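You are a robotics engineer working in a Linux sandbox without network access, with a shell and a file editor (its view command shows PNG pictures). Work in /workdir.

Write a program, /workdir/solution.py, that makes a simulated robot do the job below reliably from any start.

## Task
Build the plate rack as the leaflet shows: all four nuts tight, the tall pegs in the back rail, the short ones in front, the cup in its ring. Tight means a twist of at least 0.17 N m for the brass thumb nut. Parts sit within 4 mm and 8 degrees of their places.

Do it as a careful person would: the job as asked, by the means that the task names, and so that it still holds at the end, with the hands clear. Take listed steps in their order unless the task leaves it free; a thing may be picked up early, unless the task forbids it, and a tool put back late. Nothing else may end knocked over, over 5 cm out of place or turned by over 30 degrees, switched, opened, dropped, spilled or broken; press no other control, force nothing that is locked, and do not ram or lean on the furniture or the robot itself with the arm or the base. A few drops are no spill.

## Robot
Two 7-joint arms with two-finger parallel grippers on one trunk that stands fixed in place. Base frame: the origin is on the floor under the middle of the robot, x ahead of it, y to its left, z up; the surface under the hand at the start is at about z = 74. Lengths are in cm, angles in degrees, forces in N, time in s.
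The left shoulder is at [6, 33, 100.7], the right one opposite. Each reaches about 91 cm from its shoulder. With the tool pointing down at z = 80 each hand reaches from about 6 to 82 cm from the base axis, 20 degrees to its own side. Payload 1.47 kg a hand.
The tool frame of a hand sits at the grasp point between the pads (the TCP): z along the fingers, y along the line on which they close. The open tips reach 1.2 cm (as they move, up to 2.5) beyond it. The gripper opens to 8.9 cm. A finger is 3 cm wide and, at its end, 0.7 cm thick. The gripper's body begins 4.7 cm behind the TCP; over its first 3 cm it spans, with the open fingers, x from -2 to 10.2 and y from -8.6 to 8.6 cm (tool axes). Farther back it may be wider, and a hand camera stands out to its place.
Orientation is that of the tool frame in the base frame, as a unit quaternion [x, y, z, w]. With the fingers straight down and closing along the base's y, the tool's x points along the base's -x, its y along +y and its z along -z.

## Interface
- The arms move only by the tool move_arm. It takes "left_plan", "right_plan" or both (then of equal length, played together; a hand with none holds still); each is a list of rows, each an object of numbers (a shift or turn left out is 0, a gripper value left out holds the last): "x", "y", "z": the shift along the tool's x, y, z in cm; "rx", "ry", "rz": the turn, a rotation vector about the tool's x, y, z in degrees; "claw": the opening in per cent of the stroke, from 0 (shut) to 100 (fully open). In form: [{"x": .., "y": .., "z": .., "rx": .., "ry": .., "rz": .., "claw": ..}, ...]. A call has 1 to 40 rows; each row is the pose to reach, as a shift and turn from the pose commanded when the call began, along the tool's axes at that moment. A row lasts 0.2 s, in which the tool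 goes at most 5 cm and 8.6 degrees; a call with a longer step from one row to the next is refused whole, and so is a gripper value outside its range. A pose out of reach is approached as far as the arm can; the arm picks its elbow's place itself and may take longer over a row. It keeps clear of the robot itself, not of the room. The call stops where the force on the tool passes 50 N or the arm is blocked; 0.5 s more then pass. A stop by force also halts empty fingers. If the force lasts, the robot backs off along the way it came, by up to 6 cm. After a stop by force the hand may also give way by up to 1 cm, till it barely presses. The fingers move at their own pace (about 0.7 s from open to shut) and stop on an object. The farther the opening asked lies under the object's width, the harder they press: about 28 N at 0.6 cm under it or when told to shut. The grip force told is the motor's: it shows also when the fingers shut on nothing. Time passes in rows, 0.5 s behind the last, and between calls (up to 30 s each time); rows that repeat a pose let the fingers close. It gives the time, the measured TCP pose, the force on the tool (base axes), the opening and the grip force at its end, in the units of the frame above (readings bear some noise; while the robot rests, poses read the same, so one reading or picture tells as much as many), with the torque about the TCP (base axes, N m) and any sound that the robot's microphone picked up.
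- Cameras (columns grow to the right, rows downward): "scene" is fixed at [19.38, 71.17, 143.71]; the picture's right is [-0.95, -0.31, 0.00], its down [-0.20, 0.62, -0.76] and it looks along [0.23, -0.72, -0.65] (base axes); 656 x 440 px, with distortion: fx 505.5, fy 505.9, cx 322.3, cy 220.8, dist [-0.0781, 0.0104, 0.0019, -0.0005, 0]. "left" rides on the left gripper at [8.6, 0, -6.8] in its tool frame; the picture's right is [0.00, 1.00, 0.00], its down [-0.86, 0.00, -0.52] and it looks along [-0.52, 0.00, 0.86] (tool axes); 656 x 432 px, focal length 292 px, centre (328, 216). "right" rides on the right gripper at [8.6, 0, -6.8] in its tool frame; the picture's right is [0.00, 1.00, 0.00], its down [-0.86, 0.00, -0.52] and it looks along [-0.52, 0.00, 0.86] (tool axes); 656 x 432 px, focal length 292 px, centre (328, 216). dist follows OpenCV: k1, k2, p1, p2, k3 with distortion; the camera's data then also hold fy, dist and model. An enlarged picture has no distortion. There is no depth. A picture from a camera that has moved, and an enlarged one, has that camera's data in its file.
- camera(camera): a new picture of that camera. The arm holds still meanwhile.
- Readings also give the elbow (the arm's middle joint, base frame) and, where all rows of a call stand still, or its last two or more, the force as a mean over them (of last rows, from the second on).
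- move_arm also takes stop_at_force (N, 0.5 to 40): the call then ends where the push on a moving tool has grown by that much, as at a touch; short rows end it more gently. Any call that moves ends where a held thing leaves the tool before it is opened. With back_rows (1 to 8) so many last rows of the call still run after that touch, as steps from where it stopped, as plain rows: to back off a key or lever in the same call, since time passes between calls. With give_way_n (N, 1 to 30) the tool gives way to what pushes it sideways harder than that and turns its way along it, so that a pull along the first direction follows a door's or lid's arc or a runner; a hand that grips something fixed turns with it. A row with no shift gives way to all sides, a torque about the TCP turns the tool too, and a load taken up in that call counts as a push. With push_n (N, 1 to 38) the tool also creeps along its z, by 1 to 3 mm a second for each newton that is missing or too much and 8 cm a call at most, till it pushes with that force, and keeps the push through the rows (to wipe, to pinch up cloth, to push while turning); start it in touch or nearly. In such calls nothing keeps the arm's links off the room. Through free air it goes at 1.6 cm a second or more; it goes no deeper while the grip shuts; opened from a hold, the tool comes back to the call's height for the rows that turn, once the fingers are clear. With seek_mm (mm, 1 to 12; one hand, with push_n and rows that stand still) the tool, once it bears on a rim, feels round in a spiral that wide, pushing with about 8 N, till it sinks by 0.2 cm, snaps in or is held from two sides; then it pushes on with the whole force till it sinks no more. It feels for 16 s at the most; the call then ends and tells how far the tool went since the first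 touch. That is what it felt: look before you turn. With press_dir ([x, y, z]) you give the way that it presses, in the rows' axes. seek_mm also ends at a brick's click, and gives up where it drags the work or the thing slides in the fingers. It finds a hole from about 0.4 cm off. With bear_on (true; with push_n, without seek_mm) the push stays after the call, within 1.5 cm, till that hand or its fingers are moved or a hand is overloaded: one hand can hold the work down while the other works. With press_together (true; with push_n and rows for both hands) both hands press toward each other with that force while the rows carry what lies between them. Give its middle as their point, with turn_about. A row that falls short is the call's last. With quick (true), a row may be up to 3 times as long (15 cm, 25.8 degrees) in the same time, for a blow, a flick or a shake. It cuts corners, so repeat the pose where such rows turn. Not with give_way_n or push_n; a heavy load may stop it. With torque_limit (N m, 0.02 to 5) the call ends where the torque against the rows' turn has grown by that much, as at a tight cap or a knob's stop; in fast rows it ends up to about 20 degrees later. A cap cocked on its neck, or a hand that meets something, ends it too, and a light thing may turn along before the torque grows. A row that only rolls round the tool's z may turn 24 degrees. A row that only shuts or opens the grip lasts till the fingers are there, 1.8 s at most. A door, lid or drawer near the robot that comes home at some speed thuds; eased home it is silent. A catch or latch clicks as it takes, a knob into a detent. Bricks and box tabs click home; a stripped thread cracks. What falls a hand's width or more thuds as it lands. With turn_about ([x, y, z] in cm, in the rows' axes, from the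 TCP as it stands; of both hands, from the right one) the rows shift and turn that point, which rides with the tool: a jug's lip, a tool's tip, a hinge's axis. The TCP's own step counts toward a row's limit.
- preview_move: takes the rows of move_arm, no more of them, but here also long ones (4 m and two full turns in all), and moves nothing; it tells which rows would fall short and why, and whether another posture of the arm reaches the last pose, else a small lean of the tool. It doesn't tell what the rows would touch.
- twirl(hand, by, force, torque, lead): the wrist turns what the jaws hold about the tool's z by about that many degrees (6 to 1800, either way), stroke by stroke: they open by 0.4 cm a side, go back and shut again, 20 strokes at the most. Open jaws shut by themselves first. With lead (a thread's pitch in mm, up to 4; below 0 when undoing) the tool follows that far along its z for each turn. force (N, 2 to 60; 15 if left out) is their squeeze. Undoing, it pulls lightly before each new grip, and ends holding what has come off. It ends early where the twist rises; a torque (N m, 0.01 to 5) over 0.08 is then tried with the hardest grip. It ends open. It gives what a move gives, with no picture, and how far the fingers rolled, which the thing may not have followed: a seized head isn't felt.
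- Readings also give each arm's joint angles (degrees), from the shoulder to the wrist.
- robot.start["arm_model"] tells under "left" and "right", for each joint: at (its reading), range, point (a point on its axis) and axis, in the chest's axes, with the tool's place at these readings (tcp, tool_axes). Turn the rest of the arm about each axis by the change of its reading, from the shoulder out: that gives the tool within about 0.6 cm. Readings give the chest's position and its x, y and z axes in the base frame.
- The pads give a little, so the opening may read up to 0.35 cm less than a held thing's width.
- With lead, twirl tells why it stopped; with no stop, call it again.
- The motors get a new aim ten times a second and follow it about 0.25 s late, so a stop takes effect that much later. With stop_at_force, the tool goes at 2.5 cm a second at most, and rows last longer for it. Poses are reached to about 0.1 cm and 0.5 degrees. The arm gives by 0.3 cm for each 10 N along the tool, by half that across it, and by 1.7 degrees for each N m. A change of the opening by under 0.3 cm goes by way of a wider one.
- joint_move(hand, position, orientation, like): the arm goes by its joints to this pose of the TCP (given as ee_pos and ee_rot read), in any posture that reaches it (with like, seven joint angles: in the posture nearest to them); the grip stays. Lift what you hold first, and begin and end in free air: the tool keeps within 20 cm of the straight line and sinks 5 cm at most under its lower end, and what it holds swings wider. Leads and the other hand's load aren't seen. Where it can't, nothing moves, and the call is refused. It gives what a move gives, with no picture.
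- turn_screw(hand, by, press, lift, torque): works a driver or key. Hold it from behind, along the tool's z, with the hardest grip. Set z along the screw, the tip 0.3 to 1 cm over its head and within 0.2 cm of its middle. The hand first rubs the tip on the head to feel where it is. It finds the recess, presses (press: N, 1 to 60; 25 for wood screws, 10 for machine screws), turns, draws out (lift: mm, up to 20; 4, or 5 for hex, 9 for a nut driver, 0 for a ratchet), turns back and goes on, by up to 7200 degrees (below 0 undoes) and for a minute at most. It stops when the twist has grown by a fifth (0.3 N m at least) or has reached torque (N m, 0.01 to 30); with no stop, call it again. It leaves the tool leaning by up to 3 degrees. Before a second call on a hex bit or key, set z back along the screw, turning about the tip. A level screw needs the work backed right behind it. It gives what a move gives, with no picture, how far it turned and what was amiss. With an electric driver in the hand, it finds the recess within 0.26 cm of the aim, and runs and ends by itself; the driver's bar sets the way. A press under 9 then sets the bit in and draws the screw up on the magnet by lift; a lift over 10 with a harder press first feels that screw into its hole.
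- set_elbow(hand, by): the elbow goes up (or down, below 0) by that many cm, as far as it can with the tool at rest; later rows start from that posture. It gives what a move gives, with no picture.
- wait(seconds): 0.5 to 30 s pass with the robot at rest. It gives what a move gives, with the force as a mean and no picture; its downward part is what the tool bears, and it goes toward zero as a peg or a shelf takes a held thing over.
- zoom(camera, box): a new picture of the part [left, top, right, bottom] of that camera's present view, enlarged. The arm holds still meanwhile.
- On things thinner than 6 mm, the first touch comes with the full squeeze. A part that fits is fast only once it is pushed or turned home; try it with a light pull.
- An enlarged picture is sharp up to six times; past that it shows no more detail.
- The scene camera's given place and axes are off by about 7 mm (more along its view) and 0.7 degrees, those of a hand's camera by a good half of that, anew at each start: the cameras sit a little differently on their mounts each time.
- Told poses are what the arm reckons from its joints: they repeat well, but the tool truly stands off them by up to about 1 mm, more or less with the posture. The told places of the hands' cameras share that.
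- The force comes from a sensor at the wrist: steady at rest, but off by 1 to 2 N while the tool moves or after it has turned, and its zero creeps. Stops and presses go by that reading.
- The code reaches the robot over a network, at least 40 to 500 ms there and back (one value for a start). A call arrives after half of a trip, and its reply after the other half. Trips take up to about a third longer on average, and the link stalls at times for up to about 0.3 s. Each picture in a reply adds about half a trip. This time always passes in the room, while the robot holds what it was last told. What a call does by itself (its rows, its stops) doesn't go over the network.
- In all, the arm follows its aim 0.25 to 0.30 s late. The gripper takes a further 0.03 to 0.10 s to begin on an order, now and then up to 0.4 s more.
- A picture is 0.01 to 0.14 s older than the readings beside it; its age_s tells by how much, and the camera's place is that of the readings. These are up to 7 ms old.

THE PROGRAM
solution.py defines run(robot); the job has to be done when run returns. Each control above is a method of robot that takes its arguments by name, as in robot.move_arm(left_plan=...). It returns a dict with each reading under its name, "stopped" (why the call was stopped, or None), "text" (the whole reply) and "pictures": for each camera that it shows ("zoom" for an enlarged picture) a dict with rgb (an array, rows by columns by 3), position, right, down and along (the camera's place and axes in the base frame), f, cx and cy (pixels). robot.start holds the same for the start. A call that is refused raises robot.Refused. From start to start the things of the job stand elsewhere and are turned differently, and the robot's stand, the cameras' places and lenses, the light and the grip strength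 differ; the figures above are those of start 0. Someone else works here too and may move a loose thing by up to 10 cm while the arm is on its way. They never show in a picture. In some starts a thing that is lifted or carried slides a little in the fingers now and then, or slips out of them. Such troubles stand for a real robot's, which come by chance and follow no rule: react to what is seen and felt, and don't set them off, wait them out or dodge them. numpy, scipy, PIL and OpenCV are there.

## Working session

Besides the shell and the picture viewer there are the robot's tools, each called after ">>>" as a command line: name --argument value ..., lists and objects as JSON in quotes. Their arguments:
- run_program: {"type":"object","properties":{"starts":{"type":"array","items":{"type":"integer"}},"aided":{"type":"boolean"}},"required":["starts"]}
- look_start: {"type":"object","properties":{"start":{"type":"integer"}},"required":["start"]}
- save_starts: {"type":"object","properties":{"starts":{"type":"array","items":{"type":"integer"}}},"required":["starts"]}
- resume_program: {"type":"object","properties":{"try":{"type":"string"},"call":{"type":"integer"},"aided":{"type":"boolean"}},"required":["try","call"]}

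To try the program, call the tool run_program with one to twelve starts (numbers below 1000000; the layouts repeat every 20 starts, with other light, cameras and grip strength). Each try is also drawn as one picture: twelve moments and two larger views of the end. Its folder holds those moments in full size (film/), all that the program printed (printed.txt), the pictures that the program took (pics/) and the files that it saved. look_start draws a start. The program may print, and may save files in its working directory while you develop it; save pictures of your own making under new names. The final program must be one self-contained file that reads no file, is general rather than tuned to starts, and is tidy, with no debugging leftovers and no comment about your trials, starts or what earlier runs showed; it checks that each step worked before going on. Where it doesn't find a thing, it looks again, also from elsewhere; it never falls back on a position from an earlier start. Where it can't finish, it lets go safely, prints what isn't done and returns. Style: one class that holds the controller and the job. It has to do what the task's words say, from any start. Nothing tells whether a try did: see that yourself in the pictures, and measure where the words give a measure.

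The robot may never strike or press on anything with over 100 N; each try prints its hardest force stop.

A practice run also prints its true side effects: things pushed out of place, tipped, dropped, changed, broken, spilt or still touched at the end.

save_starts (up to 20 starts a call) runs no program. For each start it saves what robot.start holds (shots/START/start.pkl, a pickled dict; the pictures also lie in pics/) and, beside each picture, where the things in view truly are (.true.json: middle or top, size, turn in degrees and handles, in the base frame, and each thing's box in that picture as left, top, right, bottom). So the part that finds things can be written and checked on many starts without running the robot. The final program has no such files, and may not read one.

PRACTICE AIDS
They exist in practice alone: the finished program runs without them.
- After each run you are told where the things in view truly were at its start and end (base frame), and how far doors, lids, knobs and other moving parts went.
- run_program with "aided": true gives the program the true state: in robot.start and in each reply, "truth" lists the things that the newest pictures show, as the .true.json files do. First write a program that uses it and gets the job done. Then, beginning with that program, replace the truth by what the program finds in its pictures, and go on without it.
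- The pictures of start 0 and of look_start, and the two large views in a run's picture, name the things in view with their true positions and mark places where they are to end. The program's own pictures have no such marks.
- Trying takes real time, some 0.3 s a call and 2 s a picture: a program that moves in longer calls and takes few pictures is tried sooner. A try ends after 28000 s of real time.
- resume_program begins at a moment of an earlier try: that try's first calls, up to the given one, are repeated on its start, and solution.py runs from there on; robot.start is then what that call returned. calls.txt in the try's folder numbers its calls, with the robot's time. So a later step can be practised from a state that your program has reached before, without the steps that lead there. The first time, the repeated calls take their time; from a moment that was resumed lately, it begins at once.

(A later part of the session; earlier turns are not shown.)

```bash
cd /workdir && sed -n 1,420p src/control.py
```

```text
# The arm and the hand.
STROKE, WRIST = 8.9, (0, 0, -24.7)
NEAREST_WRIST, FARTHEST_WRIST, TRUNK_FRONT = 15.5, 63.3, 22
LEAST_TILT, MOST_TILT = -32, 64
KIT_HALF_WIDTH, FRONT_LANE = 47, -15
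# How high over its seat a part first meets its studs, its hole or its ring.
ENTRY = {'bearer': 4.3, 'rail': 3.1, 'nut': 1.1, 'tall peg': PEG_HOLE_DEPTH, 'short peg': PEG_HOLE_DEPTH, 'cup': .6}
PLAY = {'bearer': .9, 'rail': .9, 'nut': .9, 'tall peg': .9, 'short peg': .9, 'cup': 1.4}
NUT_PITCH, NUT_GRIP_HEIGHT = .1, 2.85
# Twists in N m: the one that shows that a nut has come down, and those tried in turn to tighten it.
SNUG_TWIST, TIGHT_TWISTS = .14, (.27, .23, .2)


@cache
def hand_boxes(opening):
    """Boxes (low corner, high corner) that hold the fingers, the gripper and its camera, in tool axes."""
    tip, half = finger_reach(opening), opening / 2
    knuckle = max(5.5, half + 4.15)
    boxes = [((-2, -knuckle, -11), (2, knuckle, -4.7)), ((-4, -5.2, -30), (4, 5.2, -8.5)),
             ((6.5, -2.1, -10.5), (10.5, 2.1, -5.3)), ((3, -1.5, -15), (8, 1.5, -8))]
    for side, (thick, z0, z1) in product((-1, 1), ((.8, tip - 1.8, tip), (1.3, tip - 3.8, tip - 1.8),
                                                   (2.4, tip - 5, tip - 3.8), (max(3.3, 4.4 - half), -5, tip - 5))):
        y0, y1 = sorted((side * half, side * (half + thick)))
        boxes.append(((-1.5, y0, z0), (1.5, y1, z1)))
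    return np.array(boxes)


@cache
def hand_corners(opening):
    return np.vstack([corners(*box.T) for box in hand_boxes(opening)])


def clearance(stance, opening, obstacles):
    """How far the hand stays off the nearest of these points."""
    boxes, local = hand_boxes(opening), apply(inv(tool_pose(stance)), obstacles)
    local = local[(abs(local - (3, 0, -13)) < (9.5, 10, 18)).all(axis=1), None]
    outside = np.maximum(boxes[:, 0] - local, local - boxes[:, 1])
    return (norm(np.maximum(outside, 0), axis=2) + np.minimum(outside.max(axis=2), 0)).min(initial=9)


def grips(kind, frame):
    """The ways to hold a part: the pose that it is taken to have, the hand's tilt, and a shift along the part."""
    length, _, height = SIZE[kind]
    plain, steep = range(0, 49, 8), range(LEAST_TILT, MOST_TILT + 1, 8)
    if kind in BARS:
        return product([frame], plain, (0, -2, 2, -4.5, 1.5 - length / 2))
    if upright(frame):
        return product([frame], plain, (0, -.7, .7) if kind == 'nut' else (0,))
    if kind in PEGS:
        return product([frame, turned(kind, frame, (0, 180, 0))], steep, (0, 1 - height / 3))
    if frame[2, 2] < -.97:
        return [(frame, -8, .6)]
    by_the_edge = (-1.1, 1.1) if kind == 'nut' and abs(frame[2, 2]) < .2 else ()
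    return [*product([frame], steep, (0,)), *product([frame], (0,), by_the_edge)]


def grip_stance(kind, frame, yaw, tilt, shift):
    """The stance in which the fingers hold a part, shifted along it by so much from the usual spot."""
    _, width, height = SIZE[kind]
    sin, cos = np.sin(np.radians(tilt)), np.cos(np.radians(tilt))
    if kind in BARS or abs(frame[2, 2]) > .97:
        along = pose(turn=(0, 0, yaw))[:3, 0]
        if kind in BARS:
            along = frame[:3, 0] * np.sign(frame[:3, 0] @ along)
        above = max(height - 1, (.18 if kind == 'nut' else .35) + 2.5 * cos + 1.5 * abs(sin)) - height / 2
        return np.r_[middle_of(kind, frame) + shift * along + (0, 0, above), yaw, tilt]
    spot, bite = apply(frame, (0, 0, max(height - 2, .9) + shift)), 1.6 if kind == 'cup' else .45
    room = min(width / 2, spot[2] - apply(frame, hull(kind))[:, 2].min()) - .12
    aside = np.clip((1.5 * abs(sin) + bite * cos - room) / max(abs(sin), .1), 0, 1.4) * np.sign(sin)
    return np.r_[apply(tool_pose((*spot, yaw, tilt)), (aside, 0, bite - finger_reach(width))), yaw, tilt]


def grip_on(kind, frame, stance):
    """The part's pose in tool axes once the fingers have shut on it in this stance."""
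    x, _, z = (pose(turn=(0, 0, -stance[3])) @ frame)[:3, 0 if kind in BARS else 2]
    pitch = wrap(heading((x, -z)), 180) if kind in BARS else heading((z, x))
    middle = apply(inv(tool_pose(stance)), middle_of(kind, frame)) * (1, 0, 1)
    return pose(middle) @ inv(tool_pose((0, 0, 0, 0, stance[4] + pitch))) @ pose((0, 0, -SIZE[kind][2] / 2))


def placing_tilt(grip, target):
    """The tilt at which the held part stands or lies, like target."""
    tilt = heading((-grip[2, 2], grip[0, 2]))
    return tilt if upright(target) else wrap(tilt + 90, 180)


def placing_stance(kind, grip, target, yaw):
    """The stance that sets a part on target, as nearly as the hand can tilt."""
    stance = np.r_[0, 0, 0, yaw, np.clip(placing_tilt(grip, target), -MOST_TILT, MOST_TILT + 4)]
    if kind in BARS:
        stance[3] += wrap(heading(target[:, 0]) - heading((tool_pose(stance) @ grip)[:, 0]), 180)
    stance[:3] = target[:3, 3] - (tool_pose(stance) @ grip)[:3, 3]
    load = np.vstack([apply(grip, hull(kind)), hand_corners(SIZE[kind][1])])
    return raised(stance, max(0, TABLE - apply(tool_pose(stance), load)[:, 2].min()))


def steps(start, end, stride=4., turn=7.5):
    """Stances from just after start to end, one for each row."""
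    way = np.subtract(end, start)
    count = int(max(norm(way[:3]) / stride, norm(way[3:]) / turn)) + 1
    return list(np.linspace(start, end, count + 1)[1:])


def path(stances):
    """Closely spaced stances that lead from just after the first of these through the others."""
    return [step for a, b in pairwise(stances) if norm(b - a) > .01 for step in steps(a, b, 3.1, 7.4)]


def raised(stance, by):
    return stance + np.array([0, 0, by, 0, 0])


def rack_plan():
    """The parts in the leaflet's order, each with its seat in the board's frame."""
    peg_floor = SIZE['frame'][2] - PEG_HOLE_DEPTH
    plan = [('bearer', pose((x, 0, BOARD_TOP), (0, 0, 90))) for x in (STUD_X, -STUD_X)]
    plan += [('rail', pose(seat)) for seat in RAIL_SEATS]
    plan += [('nut', pose(seat)) for seat in NUT_SEATS]
    plan += [(kind, pose((x, y, peg_floor))) for kind, y in zip(PEGS, (STUD_Y, -STUD_Y)) for x in PEG_HOLES]
    plan += [('cup', pose((RING_X, 0, BOARD_TOP)))]
    return [Record(kind=kind, local=local, done=False) for kind, local in plan]


class RackBuilder:
    """Finds the kit's parts with the hand cameras and fits them one by one.

    A step that goes wrong raises LookupError and is tried anew; RuntimeError ends the job.
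    """

    def __init__(self, robot):
        self.robot = robot
        self.reading = dict(robot.start)
        self.shoulders = {hand: np.add(robot.start['chest position'], model['point'][0])
                          for hand, model in robot.start['arm_model'].items() if hand in ('left', 'right')}
        self.mounts = {}
        self.hand = 'right'
        self.aim = self.stance = None
        self.take_bearings()
        self.board = self.workplace = self.extent = self.leaflet = self.stand = None
        self.loose = {kind: [] for kind in ENTRY}
        self.filled_slots = {kind: list(STAND_SLOTS) for kind in PEGS}
        self.seats = rack_plan()
        self.held = self.mislaid = None
        self.misses = 0
        self.failed_stances = {hand: [] for hand in self.shoulders}

    # Readings and moves

    def call(self, control, **arguments):
        reply = getattr(self.robot, control)(**arguments)
        self.reading.update(reply)
        return reply

    def read(self, name):
        return self.reading[f'{self.hand}_{name}']

    def tool(self):
        return pose(self.read('ee_pos'), Rotation.from_quat(self.read('ee_rot')).as_rotvec(degrees=True))

    def bearing(self, place, hand=None):
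        return heading(place[:3] - self.shoulders[hand or self.hand])

    def wrist_roll(self):
        """The last joint's angle, counted the same way round as the yaw."""
        return self.read('joint angles')[6] * (1 if self.hand == 'left' else -1)

    def take_bearings(self):
        """Takes the measured pose as the commanded one."""
        self.aim = tool = self.tool()
        rough_yaw = self.bearing(tool[:, 3]) + self.wrist_roll()
        yaw = rough_yaw + wrap(heading((-tool[1, 1], tool[0, 1])) - rough_yaw)
        self.stance = np.r_[tool[:3, 3], yaw, heading((-tool[2, 2], tool[2, 0]))]

    def play(self, stances, opening=None, **options):
        """Moves through stances, one a row, and keeps track of the commanded pose; tells why it stopped."""
        while stances:
            count = 1
            while count < min(40, len(stances)) and abs(stances[count][3] - self.stance[3]) < 172:
                count += 1
            rows = []
            for stance in stances[:count]:
                aim = self.aim.copy() if np.allclose(stance[3:], self.stance[3:]) else tool_pose(stance)
                aim[:3, 3] = stance[:3]
                rows.append(dict(zip(('x', 'y', 'z', 'rx', 'ry', 'rz'), place_and_turn(inv(self.aim) @ aim).tolist())))
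            if opening is not None:
                rows[0]['claw'] = min(100., 100 * float(opening) / STROKE)
            stopped = self.call('move_arm', **{f'{self.hand}_plan': rows}, **options)['stopped']
            if stopped and "row's line" in stopped and np.allclose(stances[count - 1][3:], self.stance[3:]):
                way = stances[count - 1][:3] - self.stance[:3]
                self.stance[:3] += way * (way @ (self.tool()[:3, 3] - self.stance[:3])) / (way @ way + 1e-9)
                self.aim[:3, 3] = self.stance[:3]
            elif stopped:
                self.take_bearings()
            if stopped:
                return stopped
            self.aim, self.stance, stances = aim, stances[count - 1].copy(), stances[count:]
        return None

    def glide(self, stances):
        """Moves through free air and makes sure that the hand got there with what it holds."""
        stopped = self.play(stances + stances[-1:] * 2)
        self.check_hold()
        if stopped:
            raise LookupError(f'the arm was held up on its way ({stopped})')
        return self.settle()

    def settle(self):
        """With the hand free, draws the reckoned command toward the measured pose; tells whether they were near."""
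        error = place_and_turn(inv(self.aim) @ self.tool())
        if norm(error[:3]) > .25 or norm(error[3:]) > .9:
            self.take_bearings()
        else:
            self.aim = self.aim @ pose(.4 * error[:3], .2 * error[3:])
            self.stance[:3] = self.aim[:3, 3]
        return norm(error[:3]) < 1 and norm(error[3:]) < 3

    def lower(self, by, force=6, stride=.25, gentle=0.):
        """Goes straight down, the first stretch of it gently, until something pushes back."""
        middle, end = raised(self.stance, -gentle), raised(self.stance, -by)
        return self.play(steps(self.stance, middle, .08) + steps(middle, end, stride) + [end], stop_at_force=force)

    def set_opening(self, opening):
        self.play([self.stance] * 2, opening)

    def check_hold(self):
        if self.held and self.read('opening') < SIZE[self.held.kind][1] - .55:
            kind, self.held, self.mislaid = self.held.kind, None, self.stance[:2].copy()
            raise LookupError(f'the {kind} slipped out of the fingers')

    def part_pose(self):
        return self.tool() @ self.held.grip

    # What stands where, and how to get round it

    def things(self):
        """(kind, pose) of all that is known to stand on the table, the board aside."""
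        found = [(kind, frame) for kind, frames in self.loose.items() for frame in frames]
        if self.board is not None:
            found += [(seat.kind, self.board @ seat.local) for seat in self.seats if seat.done]
            found += [('stud', self.board @ pose((x, y, 0))) for x in (-STUD_X, STUD_X) for y in (-STUD_Y, STUD_Y)]
        if self.stand is not None:
            found += [('stand', self.stand)]
            found += [(kind, self.slot_pose(kind, slot)) for kind in PEGS for slot in self.filled_slots[kind]]
        return found

    def slot_pose(self, kind, slot):
        return self.stand @ pose((slot, STAND_ROWS[kind], STAND_FLOOR))

    def others(self, kind=None, frame=None):
        return [(other, at) for other, at in self.things() if other != kind or norm(at[:2, 3] - frame[:2, 3]) > 1]

    def obstacles(self, kind=None, frame=None):
        """Points on all known things but the given one."""
        things = self.others(kind, frame) + [('board', self.board)] * (self.board is not None)
        return np.vstack([apply(at, hull(other)) for other, at in things] or [np.zeros((1, 3))])

    def room_behind(self, stance, opening, passing=False):
        """How far the hand stays off the leaflet and the wall, which is no nearer than the leaflet's stand is deep.

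        For a hand that is passing by, the room beside and over the leaflet does not count.
        """
        points = apply(tool_pose(stance), hand_corners(opening))
        if self.held:
            points = np.vstack([points, apply(tool_pose(stance) @ self.held.grip, hull(self.held.kind))])
        if self.leaflet is None:
            return (self.board[0, 3] + 14 if self.board is not None else 55) - points[:, 0].max()
        width, depth, height = SIZE['leaflet']
        x, y, z = apply(inv(self.leaflet), points).T
        room = LEAFLET_LEAN * z - y
        if not passing:
            beside = np.minimum(abs(x) - width / 2 - .5, KIT_HALF_WIDTH - abs(x))
            room += 2 * (np.maximum(beside, 0) + np.maximum(z - height - .5, 0))
        return min(room.min(), self.leaflet[0, 3] + depth - points[:, 0].max())

    def drawn_back(self, stance, opening, passing=False):
        """The stance, shifted toward the robot as far as the leaflet and the wall demand."""
        return stance - (max(0, (2.5 if passing else 1) - self.room_behind(stance, opening, passing)), 0, 0, 0, 0)

    def stretch(self, stance, hand=None):
        """The distance from the shoulder to the wrist."""
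        tool = tool_pose(stance)
        way = apply(tool, WRIST) - self.shoulders[hand or self.hand]
        along = way @ tool[:3, 2]
        return np.hypot(along, norm(way - along * tool[:3, 2]) - 7.6)

    def failures(self, stance, hand=None):
        """How often the hand has failed to get to about this stance."""
        return sum(norm((stance - other) / (6, 6, 12, 25, 12)) < 1 for other in self.failed_stances[hand or self.hand])

    def strain(self, stance, opening, obstacles, hand=None):
        """What speaks against a stance: reach, wrist roll and nearness to other things."""
        stretch, roll = self.stretch(stance, hand), abs(stance[3] - self.bearing(stance, hand))
        tool, gap = tool_pose(stance), clearance(stance, opening, obstacles)
        behind, under = self.room_behind(stance, opening), apply(tool, hand_corners(opening)[:32])[:, 2].min() - TABLE
        trunk = min(stance[0], apply(tool, WRIST)[0]) - TRUNK_FRONT
        excess = np.maximum([stretch - 53, stretch - 61.5, 24 - stretch, 17 - stretch, roll - 90, roll - 135,
                             1.5 - gap, .3 - gap, 2.5 - behind, .8 - behind, 2.2 - under, -trunk], 0)
        return np.sum((excess / (6, .2, 5, .5, 25, 3, .8, .08, 1.2, .08, .25, .7)) ** 2) + 15 * self.failures(stance, hand)

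    def unwound(self, stance, hand=None):
        """The same stance, with the yaw that the wrist can roll to."""
        bearing = self.bearing(stance, hand)
        return np.r_[stance[:3], bearing + wrap(stance[3] - bearing), stance[4]]

    def within_reach(self, stance):
        """The stance, shifted on its level as far as the arm's length demands."""
        stance = stance.copy()
        outward = stance[:2] - self.shoulders[self.hand][:2]
        for _ in range(3):
            stretch = self.stretch(stance)
            stance[:2] += outward / norm(outward) * (np.clip(stretch, NEAREST_WRIST, FARTHEST_WRIST) - stretch)
        return stance

    def clear_heights(self, stances, opening):
        """For each stance, the TCP's height at which the hand and its load pass over everything near."""
        obstacles, heights = self.obstacles(), []
        load = hand_corners(opening)
        if self.held:
            load = np.vstack([load, apply(self.held.grip, hull(self.held.kind))[::3]])
        tree = cKDTree(obstacles[:, :2])
        for stance in stances:
            points = apply(tool_pose(stance), load)
            tops = [obstacles[near, 2].max(initial=TABLE + (BOARD_TOP if self.held else 6))
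                    for near in tree.query_ball_point(points[:, :2], 3.7)]
            heights.append((tops - points[:, 2]).max() + 1.8 + stance[2])
        return np.array(heights)

    def route(self, goal, opening):
        """A way up, back from the leaflet, across and down.

        A load is carried low: it climbs late, and may go round in front of the board.
        """
        start = self.stance.copy()
        if norm((goal - start)[[0, 1, 3, 4]]) < 1.5:
            return [start, goal]
        first, last = (self.drawn_back(end, opening, True) for end in (start, goal))
        ways, choices = [[first, last]], []
        if self.held:
            lane = [np.r_[end[:3] + self.board[:3, 1] * min(0, FRONT_LANE - apply(inv(self.board), end[:3])[1]), end[3:]]
                    for end in (first, last)]
            ways.append([first, *lane, last])
        for way in ways:
            across = [self.drawn_back(stance, opening, True) for stance in path(way)]
            stances = np.array([start, *path([start, first]), *across, *path([last, goal])])
            heights = self.clear_heights(stances, opening)
            choices.append((heights.max() + 1.5 * len(way), stances, heights))
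        _, stances, heights = min(choices, key=lambda choice: choice[0])
        if self.held:
            heights[[0, -1]] = np.maximum(heights[[0, -1]], (start[2], goal[2]))
            rows = np.arange(len(heights))
            stances[:, 2] = (heights - 1.5 * np.maximum(rows - rows[:, None] - 1, 0)).max(axis=1)
        else:
            stances[:, 2] = np.maximum(stances[:, 2], heights.max())
        return [start, *stances, goal]

    def travel(self, goal, opening=None, roughly=False):
        """Goes to a stance, clear of all that is known.  The fingers narrow before it and widen after it."""
        width = round(self.read('opening'), 1)
        opening = width if opening is None else opening
        if self.room_behind(goal, opening) < min(.2, self.room_behind(self.stance, width) - .1):
            raise LookupError('there is no room for the hand before the leaflet')
        if opening < width - .3:
            self.set_opening(opening)
        for _ in range(2):
            stances = [self.stance]
            for a, b in pairwise(self.route(goal, min(opening, width))):
                for stance in steps(a, b, 3.5 if norm((b - a)[:2]) > 1 else 2.5):
                    stances += steps(stances[-1], self.within_reach(stance), 4.6, 8.)
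            arrived = self.glide(stances[1:])
            if not arrived or abs(self.wrist_roll() - self.stance[3] + self.bearing(self.stance)) > 25:
                if self.stretch(self.stance) > 30:
                    self.call('set_elbow', hand=self.hand, by=25)
                    self.check_hold()
            if arrived:
                break
            self.take_bearings()
        else:
            self.failed_stances[self.hand].append(goal)
            if not roughly:
                raise LookupError('the arm did not get to where it was sent')
        if opening > width + .3:
            self.set_opening(opening)

    def rise(self):
        self.travel(self.within_reach(raised(self.stance, max(0, 102 - self.stance[2]))), roughly=True)

    def park(self):
        side = np.sign(self.shoulders[self.hand][1])
        self.rise()
        self.travel(np.array([32, 60 * side, 106, 46 * side, 0]))

    def untwist(self):
        """Brings an arm that has wound itself up back to its plain posture."""
        _, _, upper_arm, _, forearm, _, _ = self.read('joint angles')
        if abs(upper_arm) > 60 or abs(forearm) > 110:
            self.rise()
            self.travel(np.r_[self.shoulders[self.hand][:2] + (34, 0), 106, 0, 0], roughly=True)
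            with suppress(self.robot.Refused):
                self.call('joint_move', hand=self.hand, position=self.read('ee_pos'), orientation=self.read('ee_rot'),
                          like=[0, -25, 0, 125, 0, 80, 0])
            self.take_bearings()

    def use(self, hand):
        """Makes this the working hand; the other one goes out of its way."""
        if hand != self.hand:
            self.park()
            self.hand = hand
            self.take_bearings()

    # Looking

    def look(self, points=None):
        """A view from the working hand, enlarged round the given points."""
        mount = self.mounts.get(self.hand, NOMINAL_MOUNT)
        whole = self.robot.start['pictures'][self.hand]
        size = np.array(whole['rgb'].shape[1::-1])
        half = size / 2
        if points is not None:
```

```bash
cd /workdir && sed -n 420,800p src/control.py
```

```text
        if points is not None:
            pixels = np.clip(project(make_view(whole, self.tool(), mount, 0), points), 0, size)
            half = size / 2 * np.clip(((np.ptp(pixels, axis=0) + 24) / size).max(), 1 / 6, 1)
            middle = np.clip((pixels.min(axis=0) + pixels.max(axis=0)) / 2, half, size - half)
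        if half[0] > .45 * size[0]:
            picture = self.robot.camera(camera=self.hand)['pictures'][self.hand]
        else:
            box = np.r_[middle - half, middle + half].round().astype(int).tolist()
            picture = self.robot.zoom(camera=self.hand, box=box)['pictures']['zoom']
        return make_view(picture, self.tool(), mount, self.read('opening'))

    def unhidden(self, view, kind, frame, top=None):
        """The view without what the held part and higher things hide of this part."""
        view = Record(**{**vars(view), 'clear': view.clear.copy()})
        things = self.others(kind, frame)
        if self.held and self.held.kind != kind:
            things.append((self.held.kind, view.tool @ self.held.grip))
        for other, at in things:
            if top_of(other, at) > (top or top_of(kind, frame)) + .3 and (kind, other) != ('board', 'stud'):
                cover(view, apply(at, hull(other) * (1 + .4 / np.array(SIZE[other])) - (0, 0, .2)))
        return view

    def view_from_above(self, place, distance, yaw=None, points=None):
        """Takes the camera to where it looks down on a place, with the given yaw if that comes easily."""
        obstacles, choices = self.obstacles(), []
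        for roll, tilt in product(range(-120, 121, 20), (0, 15, 30, 45)):
            stance = np.r_[0, 0, 0, self.bearing(place) + roll, tilt]
            stance[:3] = place[:3] - apply(tool_pose(stance) @ NOMINAL_MOUNT, (0, -.2 * distance, distance))
            wish = abs(stance[3] - self.stance[3]) / 150 if yaw is None else abs(wrap(stance[3] - yaw)) / 25
            choices.append((self.strain(stance, STROKE, obstacles) + wish + ((tilt - 20) / 30) ** 2, stance))
        stance = self.within_reach(self.drawn_back(min(choices, key=lambda choice: choice[0])[1], STROKE))
        stance[2] = max(stance[2], *self.clear_heights([stance], STROKE))
        self.travel(stance, None if self.held else STROKE, roughly=True)
        view = self.look(points)
        if self.leaflet is not None:
            width, _, height = SIZE['leaflet']
            cover(view, apply(self.leaflet, [(x * width, LEAFLET_LEAN * z, z) for x in (-.5, .5) for z in (1.5, height)]))
        return view

    def is_new(self, kind, frame):
        """Whether a part lies within this kit's share of the table, and not where something is known to be."""
        middle = middle_of(kind, frame)
        ahead, aside, _ = middle - self.workplace
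        for other, at in self.things():
            alike = other == kind or {other, kind} == set(PEGS)
            outside = (abs((middle - middle_of(other, at)) @ at[:3, :3]) - np.divide(SIZE[other], 2)).max()
            if alike and norm((middle - middle_of(other, at))[:2]) < 1.1 or other != 'stud' and outside < .45:
                return False
        return abs(ahead) < 26 and abs(aside) < KIT_HALF_WIDTH + 8

    def take_stock(self, view, kinds):
        """Notes the parts that a view shows standing on the table; gives the new ones."""
        found = [(kind, frame) for kind in kinds for frame in detect(view, kind) if self.is_new(kind, frame)]
        for kind, frame in found:
            self.loose[kind].append(frame)
        log('stock', [(k, place_and_turn(f)[[0, 1, 5]]) for k, f in found])  #D
        return found

    def strays_in(self, kind, views, levels, count, hints=()):
        """Fits of unknown parts that lie any way up on or near the given levels, the best first."""
        @cache
        def views_down_to(height):
            return [self.unhidden(view, kind, pose(), height) for view in clearer]

        def refined(guess):
            first, *more = views_down_to(round(middle_of(kind, guess)[2] + .2))
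            reaches = (1.5, 1.5, 1) * (kind == 'cup') + (.7, .35, .15)
            return fit(first, kind, guess, stray_freedom(kind), reaches, outline, more)

        def merit(result):
            return result.share * (1 + result.met / 600) + .15 * result.seen

        clearer = views if kind == 'rail' else [vivid(view) for view in views]
        rough = [guess for z in levels for guess in stray_guesses(views_down_to(TABLE + z + 1)[0], kind, TABLE + z, count)]
        results = sorted(map(refined, [*rough, *hints]), key=merit, reverse=True)
        results += [refined(other) for result in results[:3] for other in look_alikes(kind, result.pose)]
        found, bare = [], views_down_to(TABLE)[0]
        for result in results:  # before known things more is asked, as their own edges may mislead
            pixels = project(bare, apply(result.pose, hull(kind)))
            result.share -= .12 * np.mean(shown(views[0], pixels) > shown(bare, pixels))
        for result in sorted(results, key=merit, reverse=True):
            apart = all(norm(middle_of(kind, result.pose - other.pose)[:2]) > 2.5 for other in found)
            if (apart and convincing('stray', result, .45, True) and self.is_new(kind, result.pose)
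                    and warm_coloured(views[0], kind, result.pose)):
                found.append(result)
        log('strays', len(views), [(np.r_[middle_of(kind, r.pose), r.pose[2, 2], r.share, r.seen]) for r in found[:4]])  #D
        return found

    def take_strays(self, view, kind, checked):
        """Checks from two sides whatever in a view may be a stray part, and notes the first one that is."""
        for rough in self.strays_in(kind, [view], (0, 1.2, 2.8, 4.4), 8)[:3]:
            middle, distance = middle_of(kind, rough.pose), 19 + max(SIZE[kind]) / 3
            if sum(norm((middle - other)[:2]) < 2 for other in checked) > 1:
                continue
            checked.append(middle)
            points = np.vstack([apply(rough.pose, hull(kind)) + shift for shift in product((-2.5, 2.5), repeat=3)])
            across = pose(middle, (0, 0, long_heading(kind, rough.pose)))
            views = [self.view_from_above(apply(across, (0, side * distance, 0)), distance, None, points) for side in (-.3, .3)]
            for result in self.strays_in(kind, views, np.arange(0, 5.1, .625), 3, [rough.pose])[:1]:
                if convincing('stray', result, .45):
                    self.loose[kind].append(result.pose)
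                    return [result.pose]
        return []

    def search(self, name, finds, first=()):
        """Looks at the given places, then all over the table, until finds(view) gives something."""
        origin = np.array([48, 12, TABLE]) if self.workplace is None else self.workplace
        around = [origin + (x, y, 0) for x, y in ((-13, 0), (0, 0), (-13, 25), (4, 27), (-13, -22), (3, -27), (-13, -38))]
        around.sort(key=lambda place: norm(place - (first[0] if len(first) else origin)))
        for distance, turn in ((30 if self.mounts else 38, None), (25 if self.mounts else 38, -70)):
            for place in list(first) + around:
                found = finds(self.view_from_above(place, distance, turn and self.bearing(place) + turn))
                if len(found):
                    return found
        raise RuntimeError(f'no {name} is to be seen')

    def find_board(self):
        known = [] if self.board is None else [apply(self.board, (BOARD_MIDDLE, 0, 0))]
        self.board = self.search('board', self.boards_in, known)[0]

    def stage(self):
        """What the board looks like by now."""
        missing = {seat.kind for seat in self.seats if not seat.done}
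        return 'board' if 'rail' in missing else 'frame' if 'nut' in missing else 'rack'

    def boards_in(self, view):
        """Poses of the board in a view, reckoning with what has been fitted onto it."""
        before, stage, results = self.board, self.stage(), []
        for self.board in guesses(view, 'board', TABLE):
            freedom = upright_freedom('board', 0 if self.hand in self.mounts else 1)
            results.append(fit(self.unhidden(view, stage, self.board), stage, self.board, freedom))
        self.board = before
        results.sort(key=lambda result: -result.share)
        return [pose((*result.pose[:2, 3], TABLE), (0, 0, heading(result.pose[:, 0])))
                for result in results if convincing(stage, result, .25) and (before is None or (
                    result.pose[:, 0] @ before[:, 0] > .5 and norm(result.pose[:, 3] - before[:, 3]) < 14))]

    def find_leaflet(self):
        def leaflets_in(view):
            return [frame for frame in detect(view, 'leaflet', TABLE, 1) if apply(inv(frame), self.board[:3, 3])[1] < -SIZE['board'][1] / 2]

        self.leaflet, likely = None, self.workplace + (7, 2, 3)
        self.leaflet = (leaflets_in(self.view_from_above(likely, 36, 0)) or self.search('leaflet', leaflets_in, [likely]))[0]

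    def find_stand(self):
        """Finds the pegs' stand, and which of its rows holds the tall ones."""
        def stands_in(view):
            found = []
            for guess in guesses(view, 'stand', TABLE):
                stand = fit(view, 'stand', guess, upright_freedom('stand'))
                tops = [pose((slot, STAND_ROWS[kind], STAND_FLOOR + SIZE[kind][2]))
                        for kind in PEGS for slot in self.filled_slots[kind]]
                if convincing('stand', stand, .4, True):
                    pegs = [fit(view, 'peg top', stand.pose @ top, (.3, .3, 0, 0, 0, 0), (.4, .15)).share for top in tops]
                    found.append((np.mean(pegs), stand.pose))
            return [frame for share, frame in sorted(found, key=lambda one: -one[0]) if share > .55]

        likely = apply(self.board, (BOARD_MIDDLE + 28, 0, 0)) if self.stand is None else self.stand[:3, 3]
        self.stand = self.search('peg stand', stands_in, [likely])[0]
        log('stand', place_and_turn(self.stand))  #D

    def calibrate(self, rails):
        """Finds how the working hand's camera truly sits, from the rails' holes seen from several sides."""
        middle = np.mean([rail[:3, 3] for rail in rails], axis=0) + (0, 0, SIZE['rail'][2])
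        views, way = [], -1 if self.wrist_roll() > 0 else 1
        for roll, distance, aside in ((-90, 21, 0), (0, 30, 11), (0, 30, -11), (90, 21, 0)):
            yaw = self.bearing(middle) + way * roll
            views.append(self.view_from_above(apply(pose(middle, (0, 0, yaw)), (0, aside, 0)), distance, yaw))
        mount = NOMINAL_MOUNT
        for freedom in ((1, 1, 1, 0, 1, 3), (1, 1, 1, 0, 1, 3), (1, 1, 0, 0, 0, 3)):
            sightings = []
            for view, (number, rail) in product(views, enumerate(rails)):
                view.camera = view.tool @ mount
                free = self.unhidden(view, 'rail', rail)
                result = max((fit(free, 'rail', rail @ pose((0, y, 0)), freedom, (1, .6, .3, .15, .1)) for y in (0, -1, 1)),
                             key=lambda result: result.share)
                if convincing('rail', result, .25):
                    sightings.append((number, result.match))
            if sightings:
                mount, rails, scatter = refine_mount(mount, sightings, rails)
        if len({id(match.view) for _, match in sightings}) < len(views) or scatter > .08:
            raise LookupError('the rails were not seen well enough to check the camera by')
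        log('mount', self.hand, place_and_turn(inv(NOMINAL_MOUNT) @ mount), scatter, len(sightings))  #D
        self.mounts[self.hand] = mount

    def survey(self):
        """Finds the board, the leaflet and the loose parts, and checks the left camera."""
        self.use('left')
        self.untwist()
        self.board = (self.boards_in(self.look()) or [None])[0]
        self.find_board()
        for calibrated in (False, True):
            middle = self.workplace = apply(self.board, (BOARD_MIDDLE, 0, 0))
            self.find_leaflet()
            view = self.view_from_above(middle + (-4, 4, 0), 39, 0)
            self.board = (self.boards_in(view) or [self.board])[0]
            log('board', place_and_turn(self.board), 'leaflet', place_and_turn(self.leaflet))  #D
            if not calibrated:
                self.loose['cup'] = detect(view, 'cup', TABLE, 1)
                self.calibrate(detect(view, 'rail', TABLE, 1) or
                               self.search('rail', lambda view: detect(view, 'rail', TABLE, 1)))
        kinds = ('bearer', 'rail', 'nut', 'cup')
        self.loose = {kind: [] for kind in ENTRY}
        self.take_stock(view, kinds)
        self.find_stand()
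        self.take_stock(self.view_from_above(middle + (-12, -27, 0), 33), kinds)
        self.take_stock(self.view_from_above(middle + (-6, 26, 0), 33, 75), kinds)
        if not self.loose['cup']:
            self.search('cup', lambda view: self.take_stock(view, ['cup']), [middle + (-16, 26, 0)])
        self.extent = np.percentile(self.obstacles()[:, :2], (0, 100), axis=0)
        self.extent[1, 0] = self.leaflet[0, 3]

    def track_board(self, view):
        """Brings the board's pose up to date; gives it as measured, or None if the view does not show it there."""
        stage = self.stage()
        board = fit(self.unhidden(view, stage, self.board), stage, self.board, upright_freedom(stage, .05))
        log(stage, place_and_turn(inv(self.board) @ board.pose), board.share, board.seen)  #D
        if not convincing(stage, board, .1):
            return None
        self.board = pose((*board.pose[:2, 3], TABLE), (0, 0, heading(board.pose[:, 0])))
        return board.pose

    def seat_in(self, view, seat):
        """The pose of a seat as measured in a view, or None."""
        board = self.track_board(view)
        if board is None or seat.kind not in PEGS:
            return None if board is None else board @ seat.local
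        local = pose(RAIL_SEATS[PEGS.index(seat.kind)])
        rail = fit(self.unhidden(view, 'rail', self.board @ local), 'rail', board @ local, (.1, .1, 0, 0, 0, .3), (.15, .1))
        log('rail', place_and_turn(inv(board @ local) @ rail.pose), rail.share, rail.seen)  #D
        return rail.pose @ inv(local) @ seat.local

    def sight(self, kind, frame, freedom):
        """Where a close look shows a part that should be at this pose, or None.  Of a standing peg only the top counts."""
        mark, offset = ('peg top', pose((0, 0, SIZE[kind][2]))) if kind in PEGS and upright(frame) else (kind, pose())
        view = self.look(np.vstack([apply(frame @ offset, hull(mark)) + (x, y, 0) for x, y in product((-1.6, 1.6), repeat=2)]))
        view = self.unhidden(view if upright(frame) or kind == 'rail' else vivid(view), kind, frame)
        result = fit(view, mark, frame @ offset, freedom, (.4, .2, .1), edges if upright(frame) else outline)
        log('sight', kind, place_and_turn(inv(frame @ offset) @ result.pose), result.share, result.seen)  #D
        return result.pose @ inv(offset) if convincing(mark if upright(frame) else 'stray', result, .2, True) else None

    def sits(self, seat):
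        return self.sight(seat.kind, self.board @ seat.local, (.3, .3, .1, 0, 0, seat.kind in BARS)) is not None

    def review(self, seats):
        """Looks at fitted parts, from several sides if need be, and reopens the seats of those that are not there."""
        for shift in ((-4, -4, 5), (-2, 7, 5), (-2, -13, 5)):
            if self.track_board(self.view_from_above(self.board[:3, 3] + shift, 30)) is None:
                self.find_board()
            seats = [seat for seat in seats if not self.sits(seat)]
            if not seats:
                return
        for seat in seats:
            seat.done, self.mislaid = False, (self.board @ seat.local)[:2, 3]
        raise LookupError(f'a {seats[0].kind} is not in its place')

    def measure_grip(self):
        """Finds how the held part sits between the fingers; tells whether it was seen well."""
        kind, grip = self.held.kind, self.held.grip
        leeway = np.vstack([apply(grip, hull(kind)) + shift for shift in ((1, 0, 1), (-.5, 0, -.3))] + [(-1, 0, -1)])
        view = self.look(apply(self.tool(), leeway))
        freedom = (.3, .15, .1, .6 if kind in PEGS else 0, 1, .6 if kind in BARS else 0)
        best = fit(view, kind, view.tool @ grip, freedom, (.4, .2, .1, .06))
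        if best.share < .85:
            for x, z, pitch in product((0, -.7, .7), (0, .7, 1.4), (0, -5, 5, -11, 11, -18, 18)):
                trial = fit(view, kind, view.tool @ pose((x, 0, z), (0, pitch, 0)) @ grip,
                            np.multiply(freedom, (3, 1, 8, 1, 5, 1)), (.6, .4, .2, .1, .06))
                if trial.share > best.share + .05 and trial.seen > .2:
                    best = trial
        log('grip', kind, 'change', place_and_turn(inv(view.tool @ grip) @ best.pose), best.share, best.seen)  #D
        if convincing(kind, best, .2, True):
            self.held.grip = inv(view.tool) @ best.pose
        return convincing(kind, best, .2, True)

    # Picking

    def choose_grip(self, kind, frame, target):
        """The hand and the stances with which a part is best taken from frame to target."""
        opening, lying = SIZE[kind][1] + PLAY[kind], kind not in BARS and not upright(frame)
        obstacles, choices = self.obstacles(kind, frame), []
        place_turns = (0, 180) if kind in BARS else range(0, 360, 15) if upright(target) else (90, 270)
        pick_turns = range(0, 360, 15) if kind not in BARS and abs(frame[2, 2]) > .97 else (0, 180)
        for hand, (at, tilt, shift) in product(['left'] if kind in BARS else self.shoulders, grips(kind, frame)):
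            picks = [self.unwound(grip_stance(kind, at, long_heading(kind, at) + turn, tilt, shift), hand) for turn in pick_turns]
            strains = [self.strain(pick, opening, obstacles, hand) for pick in picks]
            for number in np.argsort(strains)[:1 + lying]:
                pick, grip = picks[number], grip_on(kind, at, picks[number])
                for turn in place_turns:
                    place = self.unwound(placing_stance(kind, grip, target, heading(target[:, 0]) + turn), hand)
                    lean = abs(placing_tilt(grip, target) - place[4])
                    if lean > (1 if upright(target) else 15):
                        break
                    if (tool_pose(place) @ grip)[:, 2] @ target[:, 2] < 0:
                        continue
                    cost = (strains[number] + 1.5 * self.strain(place, opening, obstacles, hand) + (tilt ** 2 + place[4] ** 2) / 650 +
                            abs(shift) * (3 if kind == 'nut' else .5) + abs(place[3] - pick[3]) / 200 + abs(wrap(turn, 180)) / 60 +
                            (hand != self.hand) + (hand not in self.mounts))
                    choices.append(Record(cost=cost, hand=hand, frame=at, pick=pick, place=place, shift=shift))
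        return min(choices, key=lambda choice: choice.cost, default=Record(cost=np.inf))

    def at_hand(self, kind):
        return self.loose[kind] + [self.slot_pose(kind, slot) for slot in self.filled_slots.get(kind, ())]

    def strike_off(self, kind, frame):
        """Forgets a loose part; unless it turns up in the fingers, it will be sought from here."""
        self.loose[kind] = [other for other in self.loose[kind] if norm(middle_of(kind, other - frame)) > 1]
        if kind in PEGS:
            self.filled_slots[kind] = [slot for slot in self.filled_slots[kind]
                                       if norm(middle_of(kind, self.slot_pose(kind, slot) - frame)) > 1]
        self.mislaid = middle_of(kind, frame)[:2]

    def next_part(self, kind):
        """The pose of the part of this kind that is to be taken next: first any that lies on the board, last any that fell over."""
        def finds(view):
            self.track_board(view)
            plain = self.mislaid is None and kind not in PEGS and self.take_stock(view, [kind])
            return plain or self.take_strays(view, kind, checked)

        def rank(frame):
            x, y, _ = apply(inv(self.board), middle_of(kind, frame))
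            return (abs(x - BOARD_MIDDLE) > 18 or abs(y) > 8, not upright(frame),
                    norm(frame[:2, 3] - self.shoulders['left'][:2]))

        if self.mislaid is not None or not self.at_hand(kind):
            checked = []
            with suppress(RuntimeError):
                self.search(kind, finds, [] if self.mislaid is None else [np.r_[self.mislaid, TABLE]])
            self.mislaid = None
        if not self.at_hand(kind):
            raise RuntimeError(f'no {kind} is to be seen')
        return min(self.at_hand(kind), key=rank)

    def look_closely(self, kind, frame):
        """The pose of a part that is about to be picked, seen from right above it."""
        in_stand = any(np.allclose(frame, self.slot_pose(kind, slot)) for slot in self.filled_slots.get(kind, ()))
        if in_stand:
            view = self.look(apply(self.stand, hull('stand') * 1.1))
            stand = fit(self.unhidden(view, 'stand', self.stand), 'stand', self.stand, upright_freedom('stand'))
            if not convincing('stand', stand, .25):
                self.find_stand()
                raise LookupError('the peg stand was not where it had been seen')
            frame, self.stand = stand.pose @ inv(self.stand) @ frame, stand.pose
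        seen = self.sight(kind, frame, upright_freedom(kind) if upright(frame) else stray_freedom(kind, .25))
        self.strike_off(kind, frame)
        if seen is None:
            raise LookupError(f'the {kind} was not where it had been seen')
        return frame if in_stand else seen

    def pick(self, kind, plan):
        """Takes up a part with a chosen grip."""
        if plan.cost > 400:
            raise RuntimeError(f'the hands cannot get at the {kind}')
        log('plan', kind, plan.hand, plan.cost, plan.pick, plan.place, plan.shift)  #D
        self.use(plan.hand)
        self.untwist()
        if self.hand not in self.mounts:
            self.calibrate([self.board @ seat.local for seat in self.seats if seat.kind == 'rail'])
        width, opening = SIZE[kind][1], SIZE[kind][1] + PLAY[kind]
        hemmed_in = clearance(plan.pick, opening, self.obstacles(kind, plan.frame)) < .3
        if self.misses >= (1 if hemmed_in else 3) and np.ptp(apply(plan.frame, hull(kind))[:, 2]) < 3:
            self.misses = 0
            self.draw_clear(kind, plan.frame)
            raise LookupError(f'the {kind} had to be drawn clear first')
        self.travel(raised(plan.pick, 6.5), opening)
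        seen = self.look_closely(kind, plan.frame)
        turn = wrap(long_heading(kind, seen) - long_heading(kind, plan.frame)) if kind in BARS or abs(seen[2, 2]) < .9 else 0
        stance = grip_stance(kind, seen, plan.pick[3] + turn, plan.pick[4], plan.shift)
        overlap = top_of(kind, seen) - apply(tool_pose(stance), hand_corners(opening))[:, 2].min()
        depth = 6 if hemmed_in else min(6, overlap + .5)
        self.glide(steps(self.stance, raised(stance, depth), 1.5))
        if not self.lower(depth, 7, .4) or self.stance[2] < stance[2] + .4:
            self.set_opening(0)
            if -.55 < self.read('opening') - width < .45:
                grip = grip_on(kind, seen, np.r_[self.tool()[:3, 3], stance[3:]])
                self.held, self.mislaid, self.misses = Record(kind=kind, grip=grip, place_yaw=plan.place[3]), None, 0
                return
            self.set_opening(opening)
        self.misses += 1
        self.failed_stances[self.hand].append(stance)
        if self.filled_slots.get(kind):
            self.find_stand()
```

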